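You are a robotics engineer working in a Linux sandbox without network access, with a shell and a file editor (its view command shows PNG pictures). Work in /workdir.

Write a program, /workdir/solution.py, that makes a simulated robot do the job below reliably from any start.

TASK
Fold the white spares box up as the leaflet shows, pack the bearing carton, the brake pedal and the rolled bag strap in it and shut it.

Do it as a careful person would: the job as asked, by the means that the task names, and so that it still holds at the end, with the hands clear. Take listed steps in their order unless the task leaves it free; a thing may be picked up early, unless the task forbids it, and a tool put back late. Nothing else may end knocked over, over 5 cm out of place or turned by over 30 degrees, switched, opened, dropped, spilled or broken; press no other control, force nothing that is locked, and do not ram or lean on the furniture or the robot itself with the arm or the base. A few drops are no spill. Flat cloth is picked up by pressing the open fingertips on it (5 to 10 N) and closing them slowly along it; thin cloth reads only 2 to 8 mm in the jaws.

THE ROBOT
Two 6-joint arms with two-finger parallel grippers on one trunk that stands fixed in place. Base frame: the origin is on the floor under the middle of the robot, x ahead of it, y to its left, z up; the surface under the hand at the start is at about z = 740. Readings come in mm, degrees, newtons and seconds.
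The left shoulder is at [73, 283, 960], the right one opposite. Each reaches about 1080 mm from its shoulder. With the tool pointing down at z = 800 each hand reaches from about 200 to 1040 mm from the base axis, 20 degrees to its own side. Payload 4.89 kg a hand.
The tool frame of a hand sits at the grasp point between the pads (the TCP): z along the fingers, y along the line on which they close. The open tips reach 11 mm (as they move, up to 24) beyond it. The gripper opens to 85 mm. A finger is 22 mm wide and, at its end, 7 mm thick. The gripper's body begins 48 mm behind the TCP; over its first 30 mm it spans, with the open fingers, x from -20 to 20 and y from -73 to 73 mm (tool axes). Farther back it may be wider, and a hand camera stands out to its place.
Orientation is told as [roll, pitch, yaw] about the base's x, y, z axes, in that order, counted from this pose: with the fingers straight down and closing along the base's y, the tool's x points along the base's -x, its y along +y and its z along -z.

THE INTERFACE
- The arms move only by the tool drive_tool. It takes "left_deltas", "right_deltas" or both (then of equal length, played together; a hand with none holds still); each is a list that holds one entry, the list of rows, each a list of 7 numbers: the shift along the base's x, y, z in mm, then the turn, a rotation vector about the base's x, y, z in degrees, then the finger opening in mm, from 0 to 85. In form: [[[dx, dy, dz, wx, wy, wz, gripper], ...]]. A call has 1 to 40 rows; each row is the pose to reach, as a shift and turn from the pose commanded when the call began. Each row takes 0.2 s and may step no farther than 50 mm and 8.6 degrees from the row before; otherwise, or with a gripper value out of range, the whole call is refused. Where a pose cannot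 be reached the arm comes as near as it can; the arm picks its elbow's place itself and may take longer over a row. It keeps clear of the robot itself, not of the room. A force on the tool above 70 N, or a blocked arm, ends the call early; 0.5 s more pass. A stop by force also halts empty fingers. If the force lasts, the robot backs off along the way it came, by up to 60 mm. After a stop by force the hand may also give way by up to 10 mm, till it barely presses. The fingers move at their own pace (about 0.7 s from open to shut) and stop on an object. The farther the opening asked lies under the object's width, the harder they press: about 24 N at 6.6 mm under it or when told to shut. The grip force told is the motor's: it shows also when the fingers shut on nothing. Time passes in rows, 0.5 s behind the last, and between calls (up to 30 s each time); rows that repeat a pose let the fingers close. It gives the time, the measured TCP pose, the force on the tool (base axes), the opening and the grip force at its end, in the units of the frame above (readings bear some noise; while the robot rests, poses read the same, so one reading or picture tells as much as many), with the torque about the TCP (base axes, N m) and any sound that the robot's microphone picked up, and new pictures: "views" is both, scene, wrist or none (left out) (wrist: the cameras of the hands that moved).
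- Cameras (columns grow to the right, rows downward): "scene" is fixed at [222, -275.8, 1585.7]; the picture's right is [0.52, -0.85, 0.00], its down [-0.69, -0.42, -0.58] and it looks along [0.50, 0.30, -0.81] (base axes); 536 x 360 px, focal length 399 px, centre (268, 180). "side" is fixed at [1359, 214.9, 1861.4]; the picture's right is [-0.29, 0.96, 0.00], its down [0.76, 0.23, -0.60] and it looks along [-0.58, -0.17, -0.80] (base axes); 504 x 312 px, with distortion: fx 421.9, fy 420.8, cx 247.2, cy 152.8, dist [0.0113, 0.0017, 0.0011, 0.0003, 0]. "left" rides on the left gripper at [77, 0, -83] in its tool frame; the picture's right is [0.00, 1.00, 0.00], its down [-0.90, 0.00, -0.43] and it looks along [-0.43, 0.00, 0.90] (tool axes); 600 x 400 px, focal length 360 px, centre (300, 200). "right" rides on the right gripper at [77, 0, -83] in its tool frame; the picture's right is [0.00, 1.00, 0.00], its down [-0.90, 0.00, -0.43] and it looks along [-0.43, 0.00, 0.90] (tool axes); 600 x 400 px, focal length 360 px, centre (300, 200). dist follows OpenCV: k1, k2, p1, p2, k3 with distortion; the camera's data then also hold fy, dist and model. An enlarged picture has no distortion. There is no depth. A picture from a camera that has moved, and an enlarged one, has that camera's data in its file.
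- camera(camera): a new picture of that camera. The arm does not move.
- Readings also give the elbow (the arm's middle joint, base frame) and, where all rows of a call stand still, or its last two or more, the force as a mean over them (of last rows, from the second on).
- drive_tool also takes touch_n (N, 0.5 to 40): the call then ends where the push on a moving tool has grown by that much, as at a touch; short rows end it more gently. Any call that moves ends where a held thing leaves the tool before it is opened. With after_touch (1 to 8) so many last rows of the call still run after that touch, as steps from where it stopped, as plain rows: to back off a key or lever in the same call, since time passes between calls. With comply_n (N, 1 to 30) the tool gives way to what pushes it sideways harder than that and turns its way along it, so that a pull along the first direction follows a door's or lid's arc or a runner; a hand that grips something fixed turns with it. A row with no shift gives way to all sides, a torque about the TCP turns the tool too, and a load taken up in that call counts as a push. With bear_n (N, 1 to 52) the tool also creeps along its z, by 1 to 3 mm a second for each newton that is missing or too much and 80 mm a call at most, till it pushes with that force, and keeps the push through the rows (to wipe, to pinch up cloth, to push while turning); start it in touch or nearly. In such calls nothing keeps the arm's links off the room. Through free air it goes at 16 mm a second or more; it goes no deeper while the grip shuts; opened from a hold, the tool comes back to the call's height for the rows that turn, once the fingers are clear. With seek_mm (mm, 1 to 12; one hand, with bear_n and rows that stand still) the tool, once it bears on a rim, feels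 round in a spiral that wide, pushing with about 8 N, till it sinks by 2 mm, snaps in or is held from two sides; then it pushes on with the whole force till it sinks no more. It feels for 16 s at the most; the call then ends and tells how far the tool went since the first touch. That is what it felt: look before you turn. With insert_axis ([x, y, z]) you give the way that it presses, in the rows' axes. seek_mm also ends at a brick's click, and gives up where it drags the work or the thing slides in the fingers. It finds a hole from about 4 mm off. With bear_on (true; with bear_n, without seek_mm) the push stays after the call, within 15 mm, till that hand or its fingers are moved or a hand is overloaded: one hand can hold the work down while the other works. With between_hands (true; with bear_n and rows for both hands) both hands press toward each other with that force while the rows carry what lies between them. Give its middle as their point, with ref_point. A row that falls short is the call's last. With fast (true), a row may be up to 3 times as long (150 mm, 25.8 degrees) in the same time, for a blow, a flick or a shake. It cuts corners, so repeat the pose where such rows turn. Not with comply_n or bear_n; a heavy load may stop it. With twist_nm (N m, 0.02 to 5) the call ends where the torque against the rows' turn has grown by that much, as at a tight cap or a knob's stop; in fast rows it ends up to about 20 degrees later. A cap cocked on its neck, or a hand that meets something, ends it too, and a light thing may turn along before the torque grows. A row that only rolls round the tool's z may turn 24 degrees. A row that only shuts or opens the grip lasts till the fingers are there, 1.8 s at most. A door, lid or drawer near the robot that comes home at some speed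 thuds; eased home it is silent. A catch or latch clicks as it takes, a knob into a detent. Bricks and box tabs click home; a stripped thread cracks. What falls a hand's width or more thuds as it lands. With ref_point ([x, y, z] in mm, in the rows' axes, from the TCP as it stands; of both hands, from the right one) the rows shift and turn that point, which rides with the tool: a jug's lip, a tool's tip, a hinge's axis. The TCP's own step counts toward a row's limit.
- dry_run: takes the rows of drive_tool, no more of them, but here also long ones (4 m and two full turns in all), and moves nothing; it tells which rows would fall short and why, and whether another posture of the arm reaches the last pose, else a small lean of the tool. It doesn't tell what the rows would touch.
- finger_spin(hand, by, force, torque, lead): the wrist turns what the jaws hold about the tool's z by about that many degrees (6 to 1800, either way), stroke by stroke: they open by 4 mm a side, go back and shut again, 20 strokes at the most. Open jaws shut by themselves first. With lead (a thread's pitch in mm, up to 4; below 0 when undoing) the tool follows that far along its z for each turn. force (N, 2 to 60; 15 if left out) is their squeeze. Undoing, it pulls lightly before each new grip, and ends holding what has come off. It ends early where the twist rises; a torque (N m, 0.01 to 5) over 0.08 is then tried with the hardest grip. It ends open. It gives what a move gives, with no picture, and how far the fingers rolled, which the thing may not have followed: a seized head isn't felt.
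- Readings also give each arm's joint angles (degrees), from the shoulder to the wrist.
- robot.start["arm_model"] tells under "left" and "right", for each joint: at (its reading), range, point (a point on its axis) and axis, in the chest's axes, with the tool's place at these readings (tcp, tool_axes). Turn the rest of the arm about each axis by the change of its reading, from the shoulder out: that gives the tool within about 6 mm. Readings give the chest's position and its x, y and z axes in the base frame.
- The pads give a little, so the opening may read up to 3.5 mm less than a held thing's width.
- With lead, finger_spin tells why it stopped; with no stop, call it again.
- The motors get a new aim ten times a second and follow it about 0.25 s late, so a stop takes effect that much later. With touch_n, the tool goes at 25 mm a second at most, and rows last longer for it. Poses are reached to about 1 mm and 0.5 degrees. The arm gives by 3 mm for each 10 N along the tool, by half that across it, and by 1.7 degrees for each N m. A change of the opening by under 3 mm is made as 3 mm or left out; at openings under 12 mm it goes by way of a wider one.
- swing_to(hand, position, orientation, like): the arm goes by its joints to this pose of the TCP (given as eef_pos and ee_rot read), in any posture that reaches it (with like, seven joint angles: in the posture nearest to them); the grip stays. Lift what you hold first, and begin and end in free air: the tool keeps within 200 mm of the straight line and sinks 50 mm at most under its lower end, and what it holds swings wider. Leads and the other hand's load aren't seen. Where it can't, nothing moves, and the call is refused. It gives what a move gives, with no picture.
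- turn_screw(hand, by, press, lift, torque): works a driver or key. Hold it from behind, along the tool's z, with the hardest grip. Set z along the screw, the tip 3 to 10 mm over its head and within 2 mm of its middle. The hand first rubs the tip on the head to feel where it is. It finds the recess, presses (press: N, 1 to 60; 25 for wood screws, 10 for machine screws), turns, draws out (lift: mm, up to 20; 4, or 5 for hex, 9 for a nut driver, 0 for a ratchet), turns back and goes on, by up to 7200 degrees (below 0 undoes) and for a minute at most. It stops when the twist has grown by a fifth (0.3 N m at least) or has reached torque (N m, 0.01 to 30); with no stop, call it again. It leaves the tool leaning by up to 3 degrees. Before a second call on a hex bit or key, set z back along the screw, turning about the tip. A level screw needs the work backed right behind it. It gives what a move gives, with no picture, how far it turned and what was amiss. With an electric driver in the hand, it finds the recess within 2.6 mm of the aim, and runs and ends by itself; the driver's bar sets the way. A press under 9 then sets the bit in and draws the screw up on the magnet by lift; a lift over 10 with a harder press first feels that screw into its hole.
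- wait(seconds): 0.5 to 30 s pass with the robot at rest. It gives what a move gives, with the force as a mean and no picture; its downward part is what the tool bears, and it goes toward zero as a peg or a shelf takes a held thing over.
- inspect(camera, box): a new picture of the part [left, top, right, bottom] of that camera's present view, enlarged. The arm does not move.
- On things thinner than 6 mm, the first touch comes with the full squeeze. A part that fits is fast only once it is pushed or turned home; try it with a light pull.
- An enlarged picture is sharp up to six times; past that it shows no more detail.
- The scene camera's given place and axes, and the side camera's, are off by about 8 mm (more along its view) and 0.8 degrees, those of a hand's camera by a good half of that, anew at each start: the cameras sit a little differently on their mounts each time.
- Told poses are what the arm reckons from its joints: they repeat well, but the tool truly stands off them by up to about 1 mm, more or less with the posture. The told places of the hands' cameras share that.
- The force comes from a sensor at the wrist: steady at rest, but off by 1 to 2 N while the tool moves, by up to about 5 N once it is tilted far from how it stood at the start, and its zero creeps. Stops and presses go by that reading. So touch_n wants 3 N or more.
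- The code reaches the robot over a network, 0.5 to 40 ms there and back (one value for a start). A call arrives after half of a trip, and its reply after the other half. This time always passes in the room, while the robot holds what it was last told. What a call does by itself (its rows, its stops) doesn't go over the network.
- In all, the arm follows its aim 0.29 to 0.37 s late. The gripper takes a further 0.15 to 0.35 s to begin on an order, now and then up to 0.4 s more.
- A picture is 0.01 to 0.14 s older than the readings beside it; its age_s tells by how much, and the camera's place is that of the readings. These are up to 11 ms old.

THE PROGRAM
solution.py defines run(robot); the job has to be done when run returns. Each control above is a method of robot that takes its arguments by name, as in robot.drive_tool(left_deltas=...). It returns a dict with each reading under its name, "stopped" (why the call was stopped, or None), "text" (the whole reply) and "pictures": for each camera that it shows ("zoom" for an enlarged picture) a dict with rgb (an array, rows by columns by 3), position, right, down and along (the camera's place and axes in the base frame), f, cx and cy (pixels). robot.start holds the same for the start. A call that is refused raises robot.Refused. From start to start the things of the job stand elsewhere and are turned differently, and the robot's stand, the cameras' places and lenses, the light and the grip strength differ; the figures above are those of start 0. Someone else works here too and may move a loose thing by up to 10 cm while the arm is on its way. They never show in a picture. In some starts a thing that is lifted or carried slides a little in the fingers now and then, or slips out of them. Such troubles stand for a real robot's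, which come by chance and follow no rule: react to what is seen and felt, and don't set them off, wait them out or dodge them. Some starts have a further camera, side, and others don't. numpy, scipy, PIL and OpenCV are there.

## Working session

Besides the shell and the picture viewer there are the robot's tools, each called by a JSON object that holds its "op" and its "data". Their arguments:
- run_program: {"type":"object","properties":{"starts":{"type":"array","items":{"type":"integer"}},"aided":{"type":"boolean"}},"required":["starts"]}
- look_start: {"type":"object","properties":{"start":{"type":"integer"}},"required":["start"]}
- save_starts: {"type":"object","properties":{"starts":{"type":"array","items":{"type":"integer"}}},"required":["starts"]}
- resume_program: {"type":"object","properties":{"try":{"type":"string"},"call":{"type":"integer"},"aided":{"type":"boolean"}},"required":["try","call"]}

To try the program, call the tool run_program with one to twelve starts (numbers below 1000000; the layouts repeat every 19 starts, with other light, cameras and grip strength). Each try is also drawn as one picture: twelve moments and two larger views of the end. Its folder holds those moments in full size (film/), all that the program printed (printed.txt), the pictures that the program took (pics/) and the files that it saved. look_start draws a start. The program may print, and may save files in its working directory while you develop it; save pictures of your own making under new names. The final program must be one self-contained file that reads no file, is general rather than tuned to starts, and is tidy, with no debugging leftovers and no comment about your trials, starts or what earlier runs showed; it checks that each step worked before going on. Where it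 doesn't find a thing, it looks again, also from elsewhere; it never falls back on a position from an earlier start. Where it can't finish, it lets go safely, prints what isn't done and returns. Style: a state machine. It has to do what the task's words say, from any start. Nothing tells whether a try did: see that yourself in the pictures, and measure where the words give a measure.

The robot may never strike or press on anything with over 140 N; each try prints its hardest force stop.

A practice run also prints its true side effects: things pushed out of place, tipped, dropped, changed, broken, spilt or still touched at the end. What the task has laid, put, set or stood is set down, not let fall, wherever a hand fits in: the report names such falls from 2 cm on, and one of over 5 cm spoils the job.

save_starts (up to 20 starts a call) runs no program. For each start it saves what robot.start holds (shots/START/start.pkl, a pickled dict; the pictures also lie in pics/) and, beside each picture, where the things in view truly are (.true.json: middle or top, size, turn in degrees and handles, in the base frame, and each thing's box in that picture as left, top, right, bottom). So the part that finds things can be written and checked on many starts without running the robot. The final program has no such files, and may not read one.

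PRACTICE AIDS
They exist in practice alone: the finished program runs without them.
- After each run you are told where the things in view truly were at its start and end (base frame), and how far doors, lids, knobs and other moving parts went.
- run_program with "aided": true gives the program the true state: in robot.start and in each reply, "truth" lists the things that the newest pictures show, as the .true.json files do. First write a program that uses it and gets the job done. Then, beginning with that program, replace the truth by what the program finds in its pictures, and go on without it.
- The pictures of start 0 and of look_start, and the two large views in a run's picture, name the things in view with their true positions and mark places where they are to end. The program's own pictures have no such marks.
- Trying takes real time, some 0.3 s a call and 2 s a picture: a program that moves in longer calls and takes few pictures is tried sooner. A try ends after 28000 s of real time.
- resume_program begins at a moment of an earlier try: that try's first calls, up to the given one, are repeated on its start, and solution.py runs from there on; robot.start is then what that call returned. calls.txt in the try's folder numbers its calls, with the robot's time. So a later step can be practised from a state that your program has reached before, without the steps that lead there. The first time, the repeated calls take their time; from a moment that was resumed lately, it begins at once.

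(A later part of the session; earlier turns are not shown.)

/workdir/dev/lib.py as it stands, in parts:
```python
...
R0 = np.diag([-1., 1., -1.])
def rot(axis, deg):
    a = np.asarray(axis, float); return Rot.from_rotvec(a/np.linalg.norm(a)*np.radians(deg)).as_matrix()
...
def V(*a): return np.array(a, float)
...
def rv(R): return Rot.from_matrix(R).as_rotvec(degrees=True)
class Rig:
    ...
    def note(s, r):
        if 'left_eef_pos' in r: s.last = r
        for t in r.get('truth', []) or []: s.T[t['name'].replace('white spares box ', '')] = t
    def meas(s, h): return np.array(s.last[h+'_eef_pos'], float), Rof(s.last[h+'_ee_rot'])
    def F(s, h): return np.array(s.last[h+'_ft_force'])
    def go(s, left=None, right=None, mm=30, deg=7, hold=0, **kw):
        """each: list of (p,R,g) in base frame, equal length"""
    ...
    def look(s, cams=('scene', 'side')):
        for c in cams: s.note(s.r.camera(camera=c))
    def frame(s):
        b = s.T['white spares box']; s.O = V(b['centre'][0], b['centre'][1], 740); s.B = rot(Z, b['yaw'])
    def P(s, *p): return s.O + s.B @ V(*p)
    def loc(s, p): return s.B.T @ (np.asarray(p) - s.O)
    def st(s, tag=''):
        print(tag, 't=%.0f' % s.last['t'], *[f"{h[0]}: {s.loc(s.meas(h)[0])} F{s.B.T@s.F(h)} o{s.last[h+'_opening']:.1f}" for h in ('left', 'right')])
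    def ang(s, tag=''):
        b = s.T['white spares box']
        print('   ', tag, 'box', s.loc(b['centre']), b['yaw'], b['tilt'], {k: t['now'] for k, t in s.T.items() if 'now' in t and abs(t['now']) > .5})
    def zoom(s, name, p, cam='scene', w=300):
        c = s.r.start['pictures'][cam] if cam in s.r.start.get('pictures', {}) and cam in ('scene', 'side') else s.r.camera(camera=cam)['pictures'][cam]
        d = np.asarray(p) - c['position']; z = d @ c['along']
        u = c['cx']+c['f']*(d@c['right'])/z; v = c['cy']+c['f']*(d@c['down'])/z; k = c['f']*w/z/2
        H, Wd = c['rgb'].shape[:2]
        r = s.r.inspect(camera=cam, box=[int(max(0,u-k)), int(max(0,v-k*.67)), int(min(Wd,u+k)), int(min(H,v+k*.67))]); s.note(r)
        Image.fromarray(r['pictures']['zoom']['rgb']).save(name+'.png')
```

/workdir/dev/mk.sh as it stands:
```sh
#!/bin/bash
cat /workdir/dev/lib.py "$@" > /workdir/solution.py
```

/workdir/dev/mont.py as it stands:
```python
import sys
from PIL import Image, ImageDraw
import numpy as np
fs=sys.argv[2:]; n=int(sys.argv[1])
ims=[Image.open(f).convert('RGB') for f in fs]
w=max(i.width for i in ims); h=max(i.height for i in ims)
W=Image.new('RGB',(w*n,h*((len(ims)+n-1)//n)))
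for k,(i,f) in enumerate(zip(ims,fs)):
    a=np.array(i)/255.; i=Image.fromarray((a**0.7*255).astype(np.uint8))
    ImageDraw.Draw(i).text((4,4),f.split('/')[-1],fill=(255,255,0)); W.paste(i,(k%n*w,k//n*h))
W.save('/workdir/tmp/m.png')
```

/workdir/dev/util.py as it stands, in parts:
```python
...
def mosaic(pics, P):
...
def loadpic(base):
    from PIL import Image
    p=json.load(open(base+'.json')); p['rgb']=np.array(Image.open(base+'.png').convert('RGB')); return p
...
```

View /workdir/tmp/m.png

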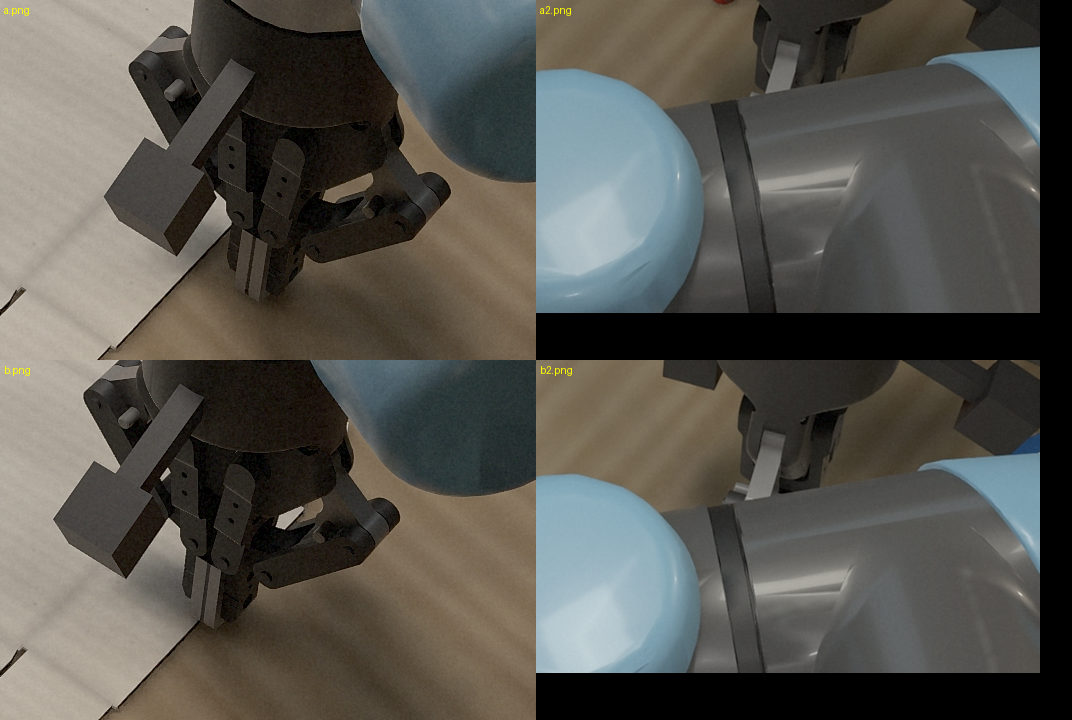

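```bash
cd /workdir; cat > dev/e2.py <<'E'
def run(robot):
    s = Rig(robot); s.frame(); s.ang()
    yaw = s.T['white spares box']['yaw']
    Rr = rot(Z, yaw+90) @ R0
    RL = s.B @ rot(Y, -20) @ s.B.T @ Rr
    s.go(left=[(s.P(-60,0,120), RL, 0),(s.P(-60,0,35), RL, 0)], right=[(s.P(150,0,120), Rr, 0),(s.P(150,0,32), Rr, 0)], hold=2)
    r = s.go(right=[(s.P(150,0,10), Rr, 0)], mm=2, touch_n=4); s.st('touch')
    zt = s.loc(s.meas('right')[0])[2]
    r = s.go(left=[(s.P(-60,0,10), RL, 0)], mm=2, touch_n=4)
    r = s.go(left=[(*s.cmd['left'], 0)], hold=8, bear_n=25, bear_on=True); s.st('bear L')
    for x in (146,144,143,142,141):
        s.go(right=[(s.P(x,0,zt), Rr, 0)], mm=2, hold=1); s.st('x%d'%x)
        if s.B[:,0]@s.F('right')>4: break
    x0 = x
    for th in (5,10,20,30,45,60):
        a=np.radians(th)
        s.go(right=[(s.P(x0-45.3*(1-np.cos(a)),0,zt+45.3*np.sin(a)), Rr, 0)], mm=2, hold=1, views='scene'); s.st('th%d'%th); s.ang()
        s.zoom('th%d'%th, s.P(130,0,30), 'scene', 200)
E
dev/mk.sh dev/e2.py
```

```text
(no output)
```

{"op": "run_program", "data": {"starts": [1], "aided": true}}

```text
start 1: the program ran to its end; ended at 26 s after 21 calls; force stops 0; side effects: spares is still touched; picture: runs/005_start1/film.png
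truly, at the start (base frame, mm): white spares box middle [728.0, 69.0, 741.0], turned -124.0 degrees; bearing carton middle [509.0, -62.0, 749.0], turned -163.0 degrees; white spares box inside top [730.0, 68.0, 743.0], turned -124.0 degrees; brake pedal middle [621.0, -195.0, 748.0], turned 21.0 degrees; rolled bag strap middle [897.0, 262.0, 749.0], turned 11.0 degrees; white spares box left front ear middle [715.0, 215.0, 741.0], turned to -0.0 degrees (shut 90.0, open 0.0); white spares box right back ear middle [739.0, -75.0, 741.0], turned to 0.0 degrees (shut 90.0, open 0.0); white spares box right side middle [665.0, -26.0, 741.0], turned to 0.0 degrees (shut 90.0, open 0.0); white spares box right front ear middle [589.0, 25.0, 741.0], turned to -0.0 degrees (shut 90.0, open 0.0); white spares box inner wall middle [611.0, 147.0, 741.0], turned to 0.0 degrees (shut 90.0, open 0.0); white spares box right lid wing middle [817.0, -115.0, 741.0], turned to 0.0 degrees (shut 90.0, open 0.0); white spares box wall top middle [633.0, 133.0, 741.0], turned to -0.0 degrees (shut 90.0, open 0.0); white spares box left side middle [792.0, 164.0, 741.0], turned to 0.0 degrees (shut 90.0, open 0.0); white spares box front wall middle [654.0, 119.0, 741.0], turned to -0.0 degrees (shut 90.0, open 0.0); white spares box back wall middle [803.0, 20.0, 741.0], turned to -0.0 degrees (shut 90.0, open 0.0); white spares box lid middle [873.0, -27.0, 741.0], turned to -0.0 degrees (shut 90.0, open 0.0)
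truly, at the end (base frame, mm): white spares box middle [729.0, 68.0, 741.0], turned -124.0 degrees; bearing carton middle [509.0, -62.0, 749.0], turned -163.0 degrees; white spares box inside top [730.0, 67.0, 743.0], turned -124.0 degrees; brake pedal middle [621.0, -195.0, 748.0], turned 21.0 degrees; rolled bag strap middle [897.0, 262.0, 749.0], turned 11.0 degrees; white spares box left side middle [792.0, 163.0, 741.0], turned to 0.1 degrees (shut 90.0, open 0.0); white spares box right side middle [665.0, -27.0, 742.0], turned to 0.3 degrees (shut 90.0, open 0.0); white spares box left back ear middle [865.0, 114.0, 742.0], turned to 0.1 degrees (shut 90.0, open 0.0); white spares box back wall middle [803.0, 19.0, 741.0], turned to 0.1 degrees (shut 90.0, open 0.0); white spares box right back ear middle [739.0, -76.0, 742.0], turned to 0.0 degrees (shut 90.0, open 0.0); white spares box right front ear middle [589.0, 24.0, 742.0], turned to -0.0 degrees (shut 90.0, open 0.0); white spares box front wall middle [654.0, 118.0, 742.0], turned to 0.0 degrees (shut 90.0, open 0.0); white spares box left front ear middle [715.0, 214.0, 742.0], turned to 0.0 degrees (shut 90.0, open 0.0); white spares box wall top middle [633.0, 132.0, 742.0], turned to -0.0 degrees (shut 90.0, open 0.0); white spares box inner wall middle [611.0, 146.0, 742.0], turned to -0.0 degrees (shut 90.0, open 0.0); white spares box left lid wing middle [933.0, 57.0, 742.0], turned to 0.0 degrees (shut 90.0, open 0.0)
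truly, parts that move: white spares box left front ear turns from 90 (shut) to 0 (open) degrees: -0 at the start, -0 to -0 on the way, 0 at the end; white spares box right back ear turns from 90 (shut) to 0 (open) degrees: 0 at the start, 0 to 0 on the way, 0 at the end; white spares box right side turns from 90 (shut) to 0 (open) degrees: 0 at the start, 0 to 4.3 on the way, 0.3 at the end; white spares box right front ear turns from 90 (shut) to 0 (open) degrees: -0 at the start, -0 to -0 on the way, -0 at the end; white spares box inner wall turns from 90 (shut) to 0 (open) degrees: 0 at the start, 0 to 0 on the way, -0 at the end; white spares box right lid wing turns from 90 (shut) to 0 (open) degrees: 0 at the start, 0 to 0 on the way, 0 at the end; white spares box wall top turns from 90 (shut) to 0 (open) degrees: -0 at the start, -0 to -0 on the way, -0 at the end; white spares box left side turns from 90 (shut) to 0 (open) degrees: 0 at the start, 0 to 0.1 on the way, 0.1 at the end
     box [0. 0. 1.] -124.0 0 {}
   STOP stopped in row 6 (right hand): the force on the tool changed by as much as was asked; the commanded pose now lies on the row's line, as far along as the tool got
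touch t=6 l: [-59.2  -0.   35. ] F[-0.4  0.6  1. ] o0.0 r: [149.8   0.3  23.8] F[ 0.2 -0.5  0.9] o0.0
   STOP stopped in row 7 (left hand): the force on the tool changed by as much as was asked; the commanded pose now lies on the row's line, as far along as the tool got
bear L t=10 l: [-59.2   0.6  25.3] F[-6.9 -5.5 24. ] o0.0 r: [150.   -0.   24.2] F[0.2 0.2 0.2] o0.0
x146 t=11 l: [-59.1   0.7  25.3] F[-6.5 -5.1 23.7] o0.0 r: [145.9  -0.3  23.8] F[0.6 0.4 0.4] o0.0
x144 t=12 l: [-59.    0.7  25.3] F[-6.3 -4.8 23.7] o0.0 r: [143.7  -0.4  24. ] F[-0.1  0.7  0. ] o0.0
x143 t=13 l: [-59.    0.7  25.3] F[-6.4 -4.7 23.8] o0.0 r: [143.4  -0.4  24.2] F[ 0.   0.  -0.3] o0.0
x142 t=14 l: [-58.9   0.8  25.3] F[-6.3 -4.6 23.8] o0.0 r: [142.4  -0.2  23.9] F[ 1.8 -0.9 -0.8] o0.0
x141 t=15 l: [-58.9   0.8  25.3] F[-5.9 -4.6 23.5] o0.0 r: [142.   -0.1  24.1] F[ 3.6  0.2 -0.7] o0.0
th5 t=17 l: [-58.8   0.8  25.3] F[-6.5 -4.6 23.6] o0.0 r: [141.9   0.2  27.2] F[ 3.9  0.6 -1.3] o0.0
     box [0. 0. 1.] -124.0 0 {'right side': 4.3}
th10 t=18 l: [-58.8   0.8  25.3] F[-6.1 -4.6 23.7] o0.0 r: [140.4  -0.2  32.3] F[ 0.6  0.2 -0.5] o0.0
     box [0. 0. 1.] -124.0 0 {}
th20 t=20 l: [-58.7   0.9  25.3] F[-5.9 -4.1 23.6] o0.0 r: [138.    0.4  39.9] F[ 0.4 -0.4 -0.5] o0.0
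     box [0. 0. 1.] -124.0 0 {}
th30 t=22 l: [-58.6   0.8  25.1] F[-5.9 -4.5 23.3] o0.0 r: [134.8   0.   46.6] F[ 0.7  0.6 -0.2] o0.0
     box [0. 0. 1.] -124.0 0 {}
th45 t=24 l: [-58.5   0.8  25.1] F[-5.7 -4.3 23.5] o0.0 r: [127.6  -0.3  56.4] F[ 0.3  0.1 -0.1] o0.0
     box [0.3 1.4 1. ] -124.0 0 {}
th60 t=26 l: [-58.4   0.9  25.1] F[-5.6 -3.7 23.3] o0.0 r: [118.3  -0.   63.3] F[ 0.7  0.  -0.2] o0.0
     box [0.3 1.4 1. ] -124.0 0 {}
```

```bash
cd /workdir; cat > dev/e3.py <<'E'
def run(robot):
    s = Rig(robot); s.frame(); s.ang()
    yaw = s.T['white spares box']['yaw']
    Rr = rot(Z, yaw+90) @ R0
    RL = s.B @ rot(Y, -20) @ s.B.T @ Rr
    s.go(left=[(s.P(-60,0,120), RL, 0),(s.P(-60,0,35), RL, 0)], right=[(s.P(150,0,120), Rr, 0),(s.P(150,0,32), Rr, 0)], hold=2)
    r = s.go(right=[(s.P(150,0,10), Rr, 0)], mm=2, touch_n=4); s.st('touch')
    zt = s.loc(s.meas('right')[0])[2]
    r = s.go(left=[(s.P(-60,0,10), RL, 0)], mm=2, touch_n=4)
    r = s.go(left=[(*s.cmd['left'], 0)], hold=8, bear_n=30, bear_on=True); s.st('bear L')
    for x in (144,142,140,139,138,137,136):
        s.go(right=[(s.P(x,0,zt), Rr, 0)], mm=2, hold=1); s.st('x%d'%x)
        if s.B[:,0]@s.F('right')>12: break
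    x0 = x
    def arc(th):
        a=np.radians(th); r=45.3-(142.5-x0)
        return s.P(91.4+5.8+r*np.cos(a)+1.5*np.sin(a),0,zt+1.5-1.5*np.cos(a)+r*np.sin(a)), Rr, 0
    p=0
    for th in (5,10,15,20,30,45,60,75,90):
        s.go(right=[arc(t) for t in np.arange(p+2.5,th+1,2.5)], mm=3, hold=1, views='scene'); s.st('th%d'%th); s.ang(); p=th
    s.zoom('a', s.P(100,0,30), 'scene', 250)
    s.go(right=[(s.P(150,0,70), Rr, 0)], mm=10, views='scene'); s.ang('released')
E
dev/mk.sh dev/e3.py
```

```text
(no output)
```

{"op": "run_program", "data": {"starts": [1], "aided": true}}

```text
start 1: the program ran to its end; ended at 35 s after 22 calls; force stops 0; side effects: spares is still touched; picture: runs/006_start1/film.png
truly, at the start (base frame, mm): white spares box middle [728.0, 69.0, 741.0], turned -124.0 degrees; bearing carton middle [509.0, -62.0, 749.0], turned -163.0 degrees; white spares box inside top [730.0, 68.0, 743.0], turned -124.0 degrees; brake pedal middle [621.0, -195.0, 748.0], turned 21.0 degrees; rolled bag strap middle [897.0, 262.0, 749.0], turned 11.0 degrees; white spares box left front ear middle [715.0, 215.0, 741.0], turned to -0.0 degrees (shut 90.0, open 0.0); white spares box right back ear middle [739.0, -75.0, 741.0], turned to 0.0 degrees (shut 90.0, open 0.0); white spares box right side middle [665.0, -26.0, 741.0], turned to 0.0 degrees (shut 90.0, open 0.0); white spares box right front ear middle [589.0, 25.0, 741.0], turned to -0.0 degrees (shut 90.0, open 0.0); white spares box inner wall middle [611.0, 147.0, 741.0], turned to 0.0 degrees (shut 90.0, open 0.0); white spares box right lid wing middle [817.0, -115.0, 741.0], turned to 0.0 degrees (shut 90.0, open 0.0); white spares box wall top middle [633.0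, 133.0, 741.0], turned to -0.0 degrees (shut 90.0, open 0.0); white spares box left side middle [792.0, 164.0, 741.0], turned to 0.0 degrees (shut 90.0, open 0.0); white spares box front wall middle [654.0, 119.0, 741.0], turned to -0.0 degrees (shut 90.0, open 0.0); white spares box back wall middle [803.0, 20.0, 741.0], turned to -0.0 degrees (shut 90.0, open 0.0); white spares box lid middle [873.0, -27.0, 741.0], turned to -0.0 degrees (shut 90.0, open 0.0)
truly, at the end (base frame, mm): white spares box middle [729.0, 69.0, 741.0], turned -124.0 degrees; bearing carton middle [509.0, -62.0, 749.0], turned -163.0 degrees; white spares box inside top [731.0, 68.0, 743.0], turned -124.0 degrees; brake pedal middle [621.0, -195.0, 748.0], turned 21.0 degrees; rolled bag strap middle [897.0, 262.0, 749.0], turned 11.0 degrees; white spares box left side middle [792.0, 164.0, 741.0], turned to 0.1 degrees (shut 90.0, open 0.0); white spares box right side middle [669.0, -21.0, 757.0], turned to 42.7 degrees (shut 90.0, open 0.0); white spares box left back ear middle [866.0, 114.0, 742.0], turned to 0.1 degrees (shut 90.0, open 0.0); white spares box back wall middle [803.0, 19.0, 741.0], turned to 0.1 degrees (shut 90.0, open 0.0); white spares box front wall middle [655.0, 118.0, 742.0], turned to 0.0 degrees (shut 90.0, open 0.0); white spares box left front ear middle [716.0, 214.0, 742.0], turned to 0.0 degrees (shut 90.0, open 0.0); white spares box right front ear middle [593.0, 29.0, 757.0], turned to -0.0 degrees (shut 90.0, open 0.0); white spares box right back ear middle [743.0, -70.0, 757.0], turned to 0.0 degrees (shut 90.0, open 0.0); white spares box wall top middle [633.0, 132.0, 742.0], turned to -0.0 degrees (shut 90.0, open 0.0); white spares box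 inner wall middle [612.0, 146.0, 742.0], turned to -0.0 degrees (shut 90.0, open 0.0); white spares box left lid wing middle [933.0, 58.0, 742.0], turned to -0.0 degrees (shut 90.0, open 0.0)
truly, parts that move: white spares box left front ear turns from 90 (shut) to 0 (open) degrees: -0 at the start, -0 to -0 on the way, 0 at the end; white spares box right back ear turns from 90 (shut) to 0 (open) degrees: 0 at the start, 0 to 0 on the way, 0 at the end; white spares box right side turns from 90 (shut) to 0 (open) degrees: 0 at the start, 0 to 87.1 on the way, 42.7 at the end; white spares box right front ear turns from 90 (shut) to 0 (open) degrees: -0 at the start, -0 to -0 on the way, -0 at the end; white spares box inner wall turns from 90 (shut) to 0 (open) degrees: 0 at the start, 0 to 0 on the way, -0 at the end; white spares box right lid wing turns from 90 (shut) to 0 (open) degrees: 0 at the start, 0 to 0 on the way, 0 at the end; white spares box wall top turns from 90 (shut) to 0 (open) degrees: -0 at the start, -0 to -0 on the way, -0 at the end; white spares box left side turns from 90 (shut) to 0 (open) degrees: 0 at the start, 0 to 0.1 on the way, 0.1 at the end
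.9  -0.2  23.8] F[-0.1 -0.2  0.8] o0.0
   STOP stopped in row 8 (left hand): the force on the tool changed by as much as was asked; the commanded pose now lies on the row's line, as far along as the tool got
bear L t=10 l: [-59.4   0.2  25.3] F[-7.8 -8.1 27.9] o0.0 r: [150.1  -0.7  24.3] F[-0.2  0.1  0.2] o0.0
x144 t=12 l: [-59.2   0.3  25.3] F[-7.6 -7.8 27.8] o0.0 r: [144.1  -0.1  24.1] F[0.5 0.1 0.3] o0.0
x142 t=12 l: [-59.2   0.5  25.3] F[-7.5 -7.7 27.8] o0.0 r: [142.2  -0.9  24.1] F[ 2.1 -0.4  0. ] o0.0
x140 t=14 l: [-59.2   0.5  25.3] F[-7.6 -7.  27.4] o0.0 r: [141.8  -0.8  24.2] F[ 5.2 -1.1 -0.2] o0.0
x139 t=15 l: [-59.1   0.5  25.3] F[-7.8 -7.3 27.3] o0.0 r: [141.5  -0.6  24.2] F[6.9 0.1 0.2] o0.0
x138 t=16 l: [-59.2   0.6  25.3] F[-7.7 -6.4 27.5] o0.0 r: [141.2  -0.5  24.1] F[ 9.7 -1.5  0.9] o0.0
x137 t=17 l: [-59.2   0.6  25.3] F[-7.6 -6.7 27.2] o0.0 r: [140.9  -0.4  24.1] F[11.7 -0.2  0.9] o0.0
x136 t=18 l: [-59.2   0.6  25.3] F[-8.3 -4.3 28.3] o0.0 r: [140.1  -0.3  24.2] F[15.5 -0.9  1.9] o0.0
th5 t=19 l: [-59.2   0.7  25.3] F[-8.  -4.2 28.4] o0.0 r: [140.5  -0.1  26.7] F[12.7 -0.4 -0.1] o0.0
     box [-0.6  0.8  1. ] -124.0 0 {'right side': 2.9}
th10 t=20 l: [-59.2   0.7  25.3] F[-8.3 -4.5 28.5] o0.0 r: [140.   -0.3  29.4] F[13.2  1.  -0.4] o0.0
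     box [-0.6  0.8  1. ] -124.0 0 {'right side': 6.8}
th15 t=21 l: [-59.3   0.8  25.3] F[-8.2 -4.2 28.5] o0.0 r: [139.3  -0.2  32.3] F[14.3 -0.8 -0.8] o0.0
     box [-0.6  0.8  1. ] -124.0 0 {'right side': 10.7}
th20 t=23 l: [-59.3   0.8  25.3] F[-8.2 -4.2 28.5] o0.0 r: [138.4  -0.1  36.1] F[13.6 -0.7 -0.3] o0.0
     box [-0.6  0.8  1. ] -124.0 0 {'right side': 15.7}
th30 t=24 l: [-59.3   0.8  25.3] F[-8.4 -3.8 28.4] o0.0 r: [135.3  -0.   43.9] F[12.9 -0.9  1.6] o0.0
     box [-0.6  0.8  1. ] -124.0 0 {'right side': 26.4}
th45 t=26 l: [-59.3   0.9  25.3] F[-8.7 -3.8 28. ] o0.0 r: [128.6  -0.1  53.8] F[11.7 -1.4  5.1] o0.0
     box [-0.6  0.8  1. ] -124.0 0 {'right side': 42.1}
th60 t=28 l: [-59.3   0.9  25.3] F[-8.6 -3.3 27.8] o0.0 r: [120.   -0.3  61.5] F[ 9.4 -1.   7.1] o0.0
     box [-0.6  0.8  1. ] -124.0 0 {'right side': 57.4}
th75 t=30 l: [-59.3   0.9  25.3] F[-8.4 -3.1 28.2] o0.0 r: [109.3  -0.2  66.5] F[ 6.6 -1.6  8.8] o0.0
     box [-0.6  0.8  1. ] -124.0 0 {'right side': 72.3}
th90 t=32 l: [-59.2   0.9  25.3] F[-8.4 -3.1 28. ] o0.0 r: [98.3 -0.3 68.8] F[ 3.7 -0.9  9.1] o0.0
     box [-0.6  0.8  1. ] -124.0 0 {'right side': 87.1}
    released box [-0.6  0.8  1. ] -124.0 0 {'right side': 42.7}
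```

```bash
cd /workdir; tail -3 runs/006_start1/calls.txt; cat > dev/e4.py <<'E'
def run(robot):
    s = Rig(robot); s.look(); s.frame(); s.ang()
    yaw = s.T['white spares box']['yaw']
    Rr = rot(Z, yaw+90) @ R0
    def arc(th, r=36):
        a=np.radians(th)
        return s.P(91.4+6.3+r*np.cos(a)+1.5*np.sin(a),0,24+1.5-1.5*np.cos(a)+r*np.sin(a)), Rr, 0
    s.go(right=[(s.P(150,0,40), Rr, 0)])
    now = 40
    for th,w in ((90,0),(90,20),(110,0),(130,0),(130,20),(150,0),(170,0),(170,20)):
        s.go(right=[arc(t) for t in np.arange(now-10,th,10)]+[arc(th)], mm=10, hold=2, views='scene'); s.st('th%d'%th); s.ang()
        if w: s.note(robot.wait(seconds=w)); s.st('waited')
        s.go(right=[arc(t) for t in np.arange(th,30,-10)], mm=10, hold=2, views='scene'); s.ang('released')
    s.note(robot.wait(seconds=30)); s.look(); s.ang('later')
E
dev/mk.sh dev/e4.py
```

```text
20 32.5 s drive_tool
21 32.5 s inspect
22 35.3 s drive_tool
```

{"op": "resume_program", "data": {"try": "006_start1", "call": 22, "aided": true}}

```text
start 1: the program ran to its end; ended at 179 s after 25 calls; force stops 0; side effects: spares is still touched; picture: runs/007_start1/film.png
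truly, at the start (base frame, mm): white spares box middle [728.0, 69.0, 741.0], turned -124.0 degrees; bearing carton middle [509.0, -62.0, 749.0], turned -163.0 degrees; white spares box inside top [730.0, 68.0, 743.0], turned -124.0 degrees; brake pedal middle [621.0, -195.0, 748.0], turned 21.0 degrees; rolled bag strap middle [897.0, 262.0, 749.0], turned 11.0 degrees; white spares box left front ear middle [715.0, 215.0, 741.0], turned to -0.0 degrees (shut 90.0, open 0.0); white spares box right back ear middle [739.0, -75.0, 741.0], turned to 0.0 degrees (shut 90.0, open 0.0); white spares box right side middle [665.0, -26.0, 741.0], turned to 0.0 degrees (shut 90.0, open 0.0); white spares box right front ear middle [589.0, 25.0, 741.0], turned to -0.0 degrees (shut 90.0, open 0.0); white spares box inner wall middle [611.0, 147.0, 741.0], turned to 0.0 degrees (shut 90.0, open 0.0); white spares box right lid wing middle [817.0, -115.0, 741.0], turned to 0.0 degrees (shut 90.0, open 0.0); white spares box wall top middle [633.0, 133.0, 741.0], turned to -0.0 degrees (shut 90.0, open 0.0); white spares box left side middle [792.0, 164.0, 741.0], turned to 0.0 degrees (shut 90.0, open 0.0); white spares box front wall middle [654.0, 119.0, 741.0], turned to -0.0 degrees (shut 90.0, open 0.0); white spares box back wall middle [803.0, 20.0, 741.0], turned to -0.0 degrees (shut 90.0, open 0.0); white spares box lid middle [873.0, -27.0, 741.0], turned to -0.0 degrees (shut 90.0, open 0.0)
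truly, at the end (base frame, mm): white spares box middle [729.0, 67.0, 741.0], turned -124.0 degrees; bearing carton middle [509.0, -62.0, 749.0], turned -163.0 degrees; white spares box inside top [731.0, 66.0, 743.0], turned -124.0 degrees; brake pedal middle [621.0, -195.0, 748.0], turned 21.0 degrees; rolled bag strap middle [897.0, 262.0, 749.0], turned 11.0 degrees; white spares box right side middle [680.0, -8.0, 764.0], turned to 95.5 degrees (shut 90.0, open 0.0); white spares box left side middle [792.0, 162.0, 742.0], turned to 0.2 degrees (shut 90.0, open 0.0); white spares box right front ear middle [599.0, 23.0, 766.0], turned to -43.0 degrees (shut 90.0, open 0.0); white spares box right back ear middle [739.0, -67.0, 765.0], turned to -43.0 degrees (shut 90.0, open 0.0); white spares box left back ear middle [866.0, 113.0, 742.0], turned to 0.2 degrees (shut 90.0, open 0.0); white spares box back wall middle [804.0, 18.0, 741.0], turned to 0.1 degrees (shut 90.0, open 0.0); white spares box front wall middle [655.0, 116.0, 742.0], turned to 0.0 degrees (shut 90.0, open 0.0); white spares box left front ear middle [716.0, 213.0, 742.0], turned to 0.0 degrees (shut 90.0, open 0.0); white spares box wall top middle [633.0, 130.0, 742.0], turned to -0.0 degrees (shut 90.0, open 0.0); white spares box inner wall middle [612.0, 144.0, 742.0], turned to -0.0 degrees (shut 90.0, open 0.0); white spares box left lid wing middle [933.0, 56.0, 742.0], turned to 0.0 degrees (shut 90.0, open 0.0)
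truly, parts that move: white spares box left front ear turns from 90 (shut) to 0 (open) degrees: -0 at the start, -0 to -0 on the way, 0 at the end; white spares box right back ear turns from 90 (shut) to 0 (open) degrees: 0 at the start, -75.4 to 0 on the way, -43 at the end; white spares box right side turns from 90 (shut) to 0 (open) degrees: 0 at the start, 0 to 159.7 on the way, 95.5 at the end; white spares box right front ear turns from 90 (shut) to 0 (open) degrees: -0 at the start, -75.4 to -0 on the way, -43 at the end; white spares box inner wall turns from 90 (shut) to 0 (open) degrees: 0 at the start, 0 to 0 on the way, -0 at the end; white spares box right lid wing turns from 90 (shut) to 0 (open) degrees: 0 at the start, 0 to 0 on the way, 0 at the end; white spares box wall top turns from 90 (shut) to 0 (open) degrees: -0 at the start, -0 to -0 on the way, -0 at the end; white spares box left side turns from 90 (shut) to 0 (open) degrees: 0 at the start, 0 to 0.2 on the way, 0.2 at the end
     box [0. 0. 1.] -124.0 0 {'right side': 42.7}
th90 t=39 l: [-58.4   0.3  25.3] F[-7.2 -3.2 28.3] o0.0 r: [100.3  -0.3  61.6] F[ 3.1 -0.5  0.1] o0.0
     box [0.8 0.6 1. ] -124.0 0 {'right side': 96.2}
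    released box [0.8 0.6 1. ] -124.0 0 {'right side': 62.3}
th90 t=44 l: [-58.2   0.3  25.3] F[-6.9 -3.  28.4] o0.0 r: [100.3   0.1  61.1] F[ 3.2  1.  -0.2] o0.0
     box [0.8 0.6 1. ] -124.0 0 {'right side': 96.4}
waited t=64 l: [-58.    0.5  25.3] F[-6.6 -2.6 28.7] o0.0 r: [100.4   0.2  61.2] F[ 3.3  1.  -0.4] o0.0
    released box [0.8 0.6 1. ] -124.0 0 {'right side': 63.2}
th110 t=69 l: [-57.9   0.6  25.3] F[-6.2 -2.5 28.3] o0.0 r: [87.4  0.2 59.8] F[2.9 1.  0.5] o0.0
     box [0.8 0.6 1. ] -124.0 0 {'right side': 112.9}
    released box [0.8 0.6 1. ] -124.0 0 {'right side': 63.0}
th130 t=75 l: [-57.8   0.6  25.3] F[-5.8 -2.2 28.6] o0.0 r: [76.2 -0.2 54.4] F[ 3.4 -0.9  0.8] o0.0
     box [0.8 0.6 1. ] -124.0 0 {'right side': 129.1}
    released box [0.8 0.6 1. ] -124.0 0 {'right side': 68.0}
th130 t=81 l: [-57.6   0.7  25.3] F[-5.5 -2.2 28.6] o0.0 r: [76.7 -0.4 54.3] F[ 3.1 -0.1  0.8] o0.0
     box [0.8 0.6 1. ] -124.0 0 {'right side': 128.9}
waited t=102 l: [-57.4   0.7  25.3] F[-5.4 -1.7 28.3] o0.0 r: [76.8 -0.3 54.3] F[3.1 0.4 0.8] o0.0
    released box [0.8 0.6 1. ] -124.0 0 {'right side': 76.5}
th150 t=109 l: [-57.3   0.7  25.3] F[-5.3 -1.4 28.2] o0.0 r: [69.1 -0.  47. ] F[ 7.6 -1.5  7.6] o0.0
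     box [0.8 0.6 1. ] -124.0 0 {'right side': 142.5, 'right front ear': -16.6, 'right back ear': -16.6}
    released box [0.8 0.6 1. ] -124.0 0 {'right side': 80.3, 'right front ear': -4.2, 'right back ear': -4.2}
th170 t=116 l: [-57.2   0.7  25.2] F[-6.4 -2.  29.9] o0.0 r: [64.9  0.2 40.5] F[11.2 -3.  15.7] o0.0
     box [0.8 0.6 1. ] -124.0 0 {'right side': 154.2, 'right front ear': -52.6, 'right back ear': -52.5}
    released box [1.7 1.1 1. ] -124.0 0 {'right side': 86.0, 'right front ear': -32.5, 'right back ear': -32.6}
th170 t=124 l: [-57.2   0.9  25.2] F[-6.  -2.4 29.8] o0.0 r: [63.9 -0.3 38. ] F[ 8.7 -1.8 11.1] o0.0
     box [1.7 1.1 1. ] -124.0 0 {'right side': 159.4, 'right front ear': -73.5, 'right back ear': -73.5}
waited t=144 l: [-57.1   1.   25.2] F[-6.2 -1.3 29.7] o0.0 r: [63.6 -0.  37.9] F[ 7.4 -1.4 10.8] o0.0
    released box [1.7 1.1 1. ] -124.0 0 {'right side': 95.6, 'right front ear': -43.0, 'right back ear': -43.1}
    later box [1.7 1.1 1. ] -124.0 0 {'right side': 95.5, 'right front ear': -43.0, 'right back ear': -43.0}
```

```bash
cd /workdir
python3 - <<'E'
import sys; sys.path.insert(0,'dev')
from util import *
from PIL import Image, ImageDraw
W=Image.new('RGB',(5*380,4*380))
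for s in range(19):
    d=pickle.load(open(f'shots/{s}/start.pkl','rb'))
    Y,X=np.meshgrid(np.arange(570,-570,-3.),np.arange(1290,150,-3.))
    P=np.stack([X,Y,np.full_like(X,740)],-1)
    a=mosaic([d['pictures']['side']],P); 
    im=Image.fromarray(((a/255.)**.7*255).astype(np.uint8)); D=ImageDraw.Draw(im); D.text((4,4),str(s),fill=(255,255,0))
    for x in (400,700,1000): D.line([(185,(1290-x)/3),(195,(1290-x)/3)],fill=(0,255,0))
    W.paste(im,(s%5*380,s//5*380))
W.save('tmp/top.png')
E
```

```text
(no output)
```

View /workdir/tmp/top.png

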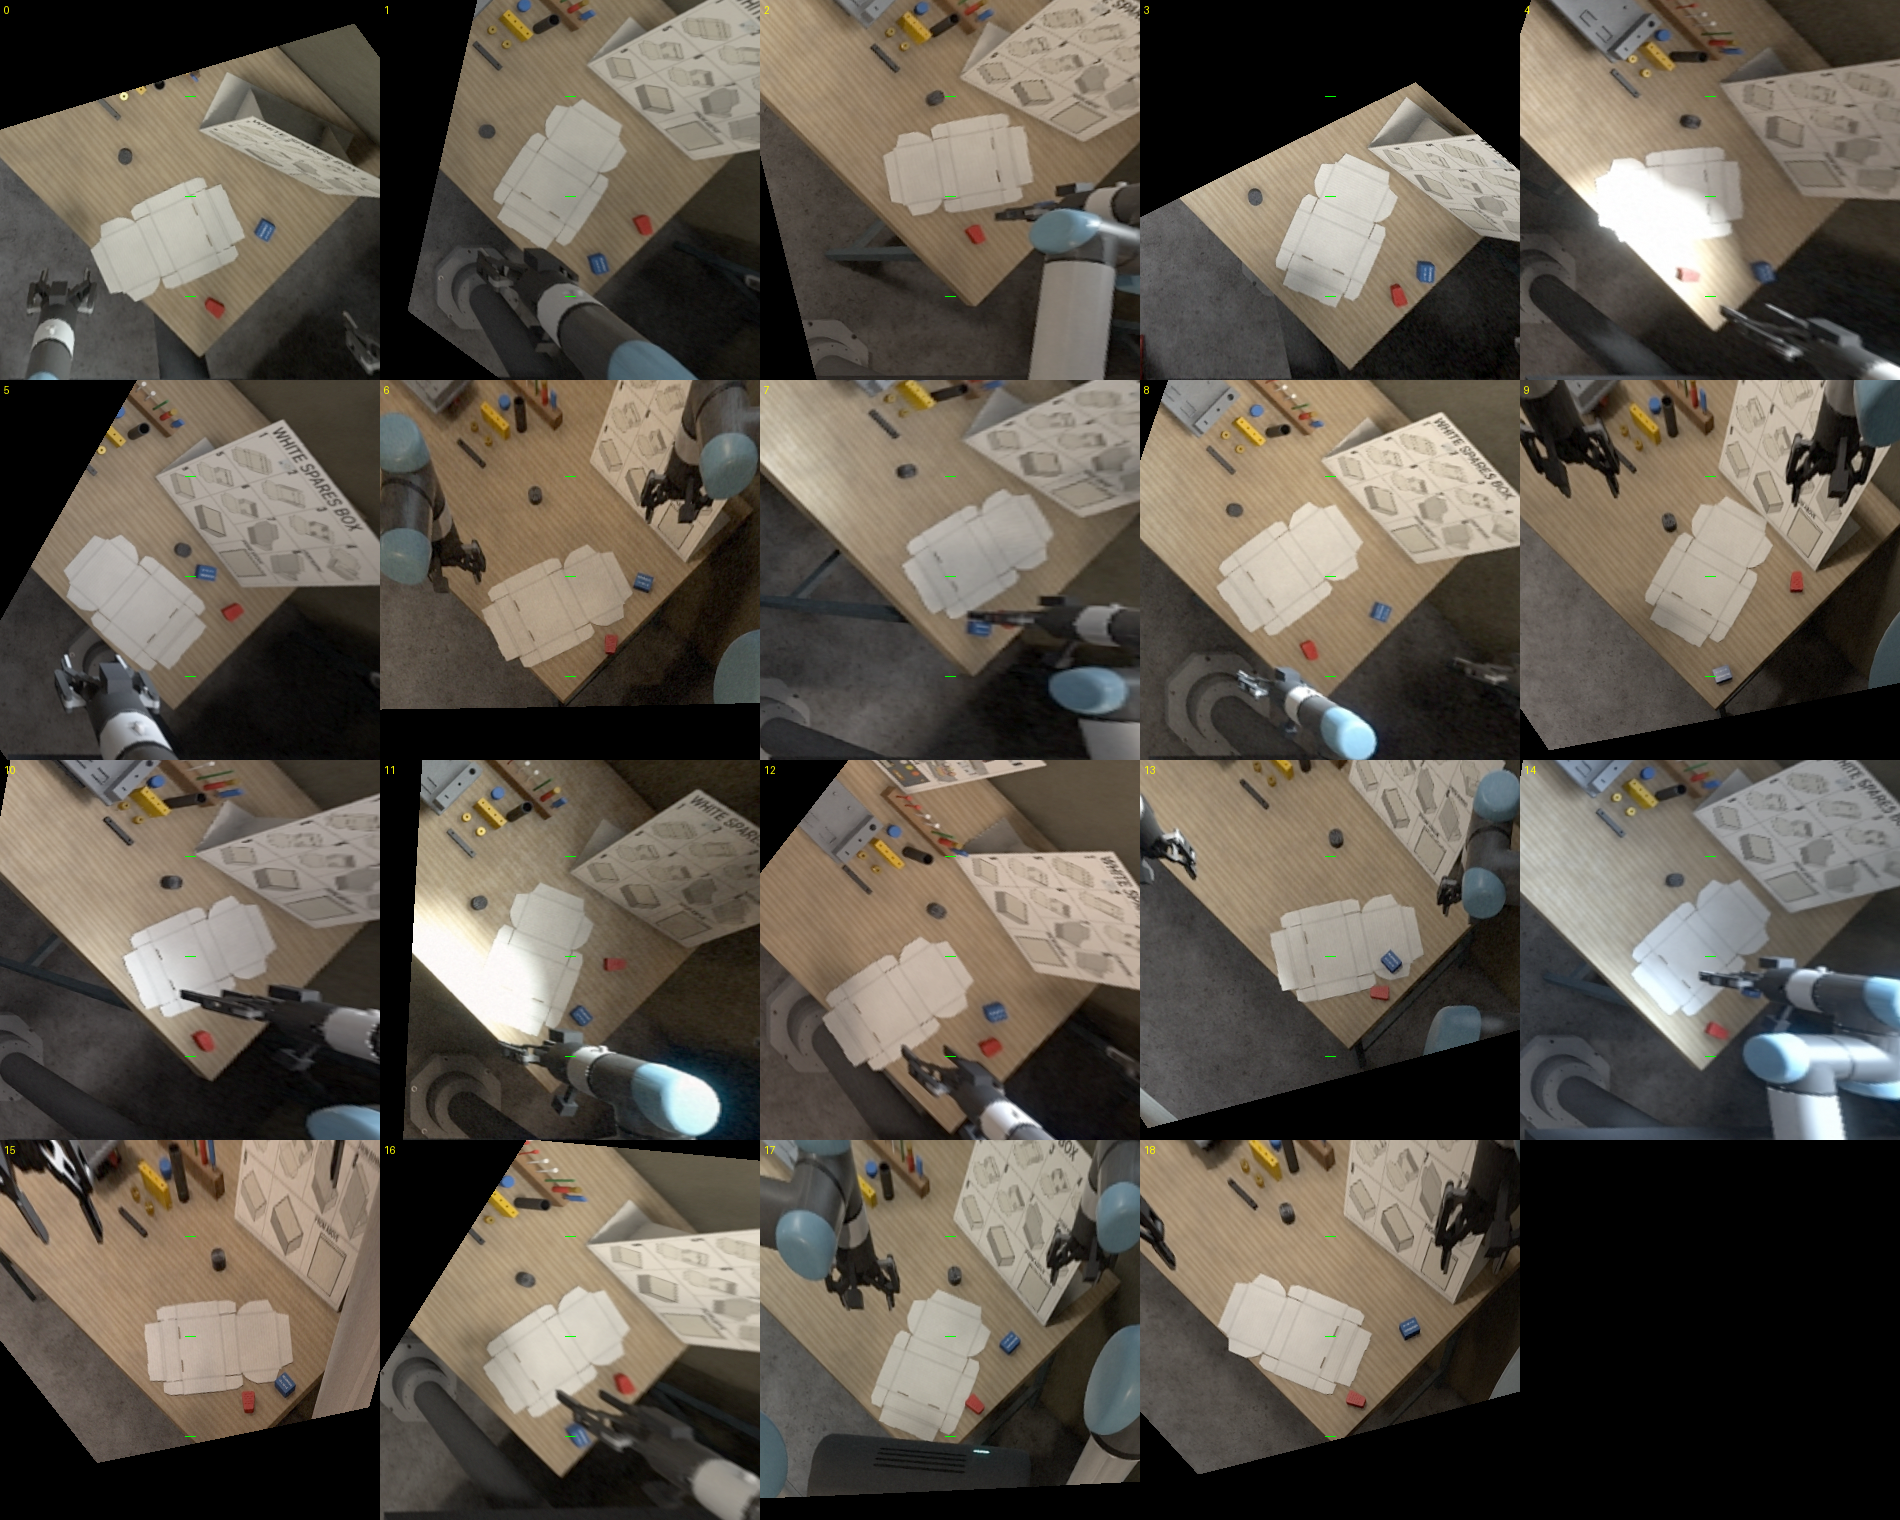

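```bash
cd /workdir; cat > dev/e5.py <<'E'
def run(robot):
    s = Rig(robot); s.frame()
    c = robot.start['pictures']['scene']
    p = V(600,20,930); d = p-c['position']; d/=np.linalg.norm(d)
    z = np.cross(d, np.cross(Y, d)); z/=np.linalg.norm(z)
    s.go(left=[(V(600,450,1050), R0, 85)])
    out=[]
    for name,R,g in (('xc',np.c_[d,np.cross(z,d),z],0),('xo',np.c_[d,np.cross(z,d),z],85),('xh',np.c_[d,np.cross(z,d),z],40),('yc',np.c_[np.cross(d,z),d,z],0)):
        s.go(right=[(p,R,g)],hold=5); print(s.meas('right')[0], rv(s.meas('right')[1]@R.T))
        for w,off in ((150,-25),(330,-90)):
            s.zoom(name+str(w), p+z*off, 'scene', w)
            out.append((name,w,s.meas('right'),robot.inspect(camera='scene',box=[0,0,10,10])['pictures']['zoom']['f']))
    pickle.dump(out,open('o.pkl','wb'))
E
dev/mk.sh dev/e5.py
```

```text
(no output)
```

{"op": "run_program", "data": {"starts": [1], "aided": true}}

```text
start 1: the program ran to its end; ended at 18 s after 21 calls; force stops 0; side effects: none; picture: runs/008_start1/film.png
truly, at the start (base frame, mm): white spares box middle [728.0, 69.0, 741.0], turned -124.0 degrees; bearing carton middle [509.0, -62.0, 749.0], turned -163.0 degrees; white spares box inside top [730.0, 68.0, 743.0], turned -124.0 degrees; brake pedal middle [621.0, -195.0, 748.0], turned 21.0 degrees; rolled bag strap middle [897.0, 262.0, 749.0], turned 11.0 degrees; white spares box left front ear middle [715.0, 215.0, 741.0], turned to -0.0 degrees (shut 90.0, open 0.0); white spares box right back ear middle [739.0, -75.0, 741.0], turned to 0.0 degrees (shut 90.0, open 0.0); white spares box right side middle [665.0, -26.0, 741.0], turned to 0.0 degrees (shut 90.0, open 0.0); white spares box right front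 ear middle [589.0, 25.0, 741.0], turned to -0.0 degrees (shut 90.0, open 0.0); white spares box inner wall middle [611.0, 147.0, 741.0], turned to 0.0 degrees (shut 90.0, open 0.0); white spares box right lid wing middle [817.0, -115.0, 741.0], turned to 0.0 degrees (shut 90.0, open 0.0); white spares box wall top middle [633.0, 133.0, 741.0], turned to -0.0 degrees (shut 90.0, open 0.0); white spares box left side middle [792.0, 164.0, 741.0], turned to 0.0 degrees (shut 90.0, open 0.0); white spares box front wall middle [654.0, 119.0, 741.0], turned to -0.0 degrees (shut 90.0, open 0.0); white spares box back wall middle [803.0, 20.0, 741.0], turned to -0.0 degrees (shut 90.0, open 0.0); white spares box lid middle [873.0, -27.0, 741.0], turned to -0.0 degrees (shut 90.0, open 0.0)
truly, at the end (base frame, mm): white spares box middle [728.0, 69.0, 741.0], turned -124.0 degrees; bearing carton middle [509.0, -62.0, 749.0], turned -163.0 degrees; white spares box inside top [730.0, 68.0, 743.0], turned -124.0 degrees; brake pedal middle [621.0, -195.0, 748.0], turned 21.0 degrees; rolled bag strap middle [897.0, 262.0, 749.0], turned 11.0 degrees; white spares box right front ear middle [589.0, 25.0, 741.0], turned to -0.0 degrees (shut 90.0, open 0.0); white spares box right side middle [665.0, -26.0, 741.0], turned to 0.0 degrees (shut 90.0, open 0.0); white spares box front wall middle [654.0, 119.0, 741.0], turned to -0.0 degrees (shut 90.0, open 0.0); white spares box wall top middle [633.0, 133.0, 741.0], turned to -0.0 degrees (shut 90.0, open 0.0); white spares box inner wall middle [611.0, 147.0, 741.0], turned to 0.0 degrees (shut 90.0, open 0.0); white spares box right back ear middle [739.0, -75.0, 741.0], turned to 0.0 degrees (shut 90.0, open 0.0);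 white spares box back wall middle [803.0, 20.0, 741.0], turned to -0.0 degrees (shut 90.0, open 0.0); white spares box left front ear middle [715.0, 215.0, 741.0], turned to -0.0 degrees (shut 90.0, open 0.0); white spares box left side middle [792.0, 164.0, 741.0], turned to 0.0 degrees (shut 90.0, open 0.0); white spares box right lid wing middle [817.0, -115.0, 741.0], turned to 0.0 degrees (shut 90.0, open 0.0); white spares box lid middle [873.0, -27.0, 741.0], turned to -0.0 degrees (shut 90.0, open 0.0)
truly, parts that move: white spares box left front ear turns from 90 (shut) to 0 (open) degrees: -0 at the start, -0 to -0 on the way, -0 at the end; white spares box right back ear turns from 90 (shut) to 0 (open) degrees: 0 at the start, 0 to 0 on the way, 0 at the end; white spares box right side turns from 90 (shut) to 0 (open) degrees: 0 at the start, 0 to 0 on the way, 0 at the end; white spares box right front ear turns from 90 (shut) to 0 (open) degrees: -0 at the start, -0 to -0 on the way, -0 at the end; white spares box inner wall turns from 90 (shut) to 0 (open) degrees: 0 at the start, 0 to 0 on the way, 0 at the end; white spares box right lid wing turns from 90 (shut) to 0 (open) degrees: 0 at the start, 0 to 0 on the way, 0 at the end; white spares box wall top turns from 90 (shut) to 0 (open) degrees: -0 at the start, -0 to -0 on the way, -0 at the end; white spares box left side turns from 90 (shut) to 0 (open) degrees: 0 at the start, 0 to 0 on the way, 0 at the end
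[600.2  20.2 929.9] [ 0.1  0.2 -0.2]
[600.2  20.2 929.9] [ 0.1  0.2 -0.2]
[600.2  20.2 929.9] [ 0.1  0.2 -0.2]
[599.9  20.  929.9] [0.1 0.3 0.2]
```

```bash
cd /workdir; python3 - <<'E'
import sys; sys.path.insert(0,'dev')
from util import *
from PIL import Image, ImageDraw
import os
d=sorted(glob.glob('runs/*'))[-1]; o=pickle.load(open(d+'/o.pkl','rb'))
zs=sorted(glob.glob(d+'/pics/*zoom.png'))[::2]
W=Image.new('RGB',(1600,1400))
for k in range(4):
    name,w,(p,R),_=o[2*k]
    pics=[loadpic(zs[2*k][:-4]),loadpic(zs[2*k+1][:-4])]
    A,Zz=np.meshgrid(np.arange(-100,100,.25),np.arange(-140,35,.25))
    P=p+A[...,None]*R[:,1 if name[0]=='x' else 0]+Zz[...,None]*R[:,2]
    a=mosaic(pics[1:],P); b=mosaic(pics[:1],P); a[b.sum(-1)>0]=b[b.sum(-1)>0]
    im=Image.fromarray(((a/255.)**.55*255).astype(np.uint8)); D=ImageDraw.Draw(im)
    for x in range(-100,100,10):
        for z in range(-140,35,10):
            u,v=(x+100)*4,(z+140)*4; r=3 if x==0 or z==0 else 1; D.ellipse([u-r,v-r,u+r,v+r],fill=(0,255,0))
    W.paste(im,(k%2*800,k//2*700))
W.save('tmp/m.png')
E
```

```text
(no output)
```

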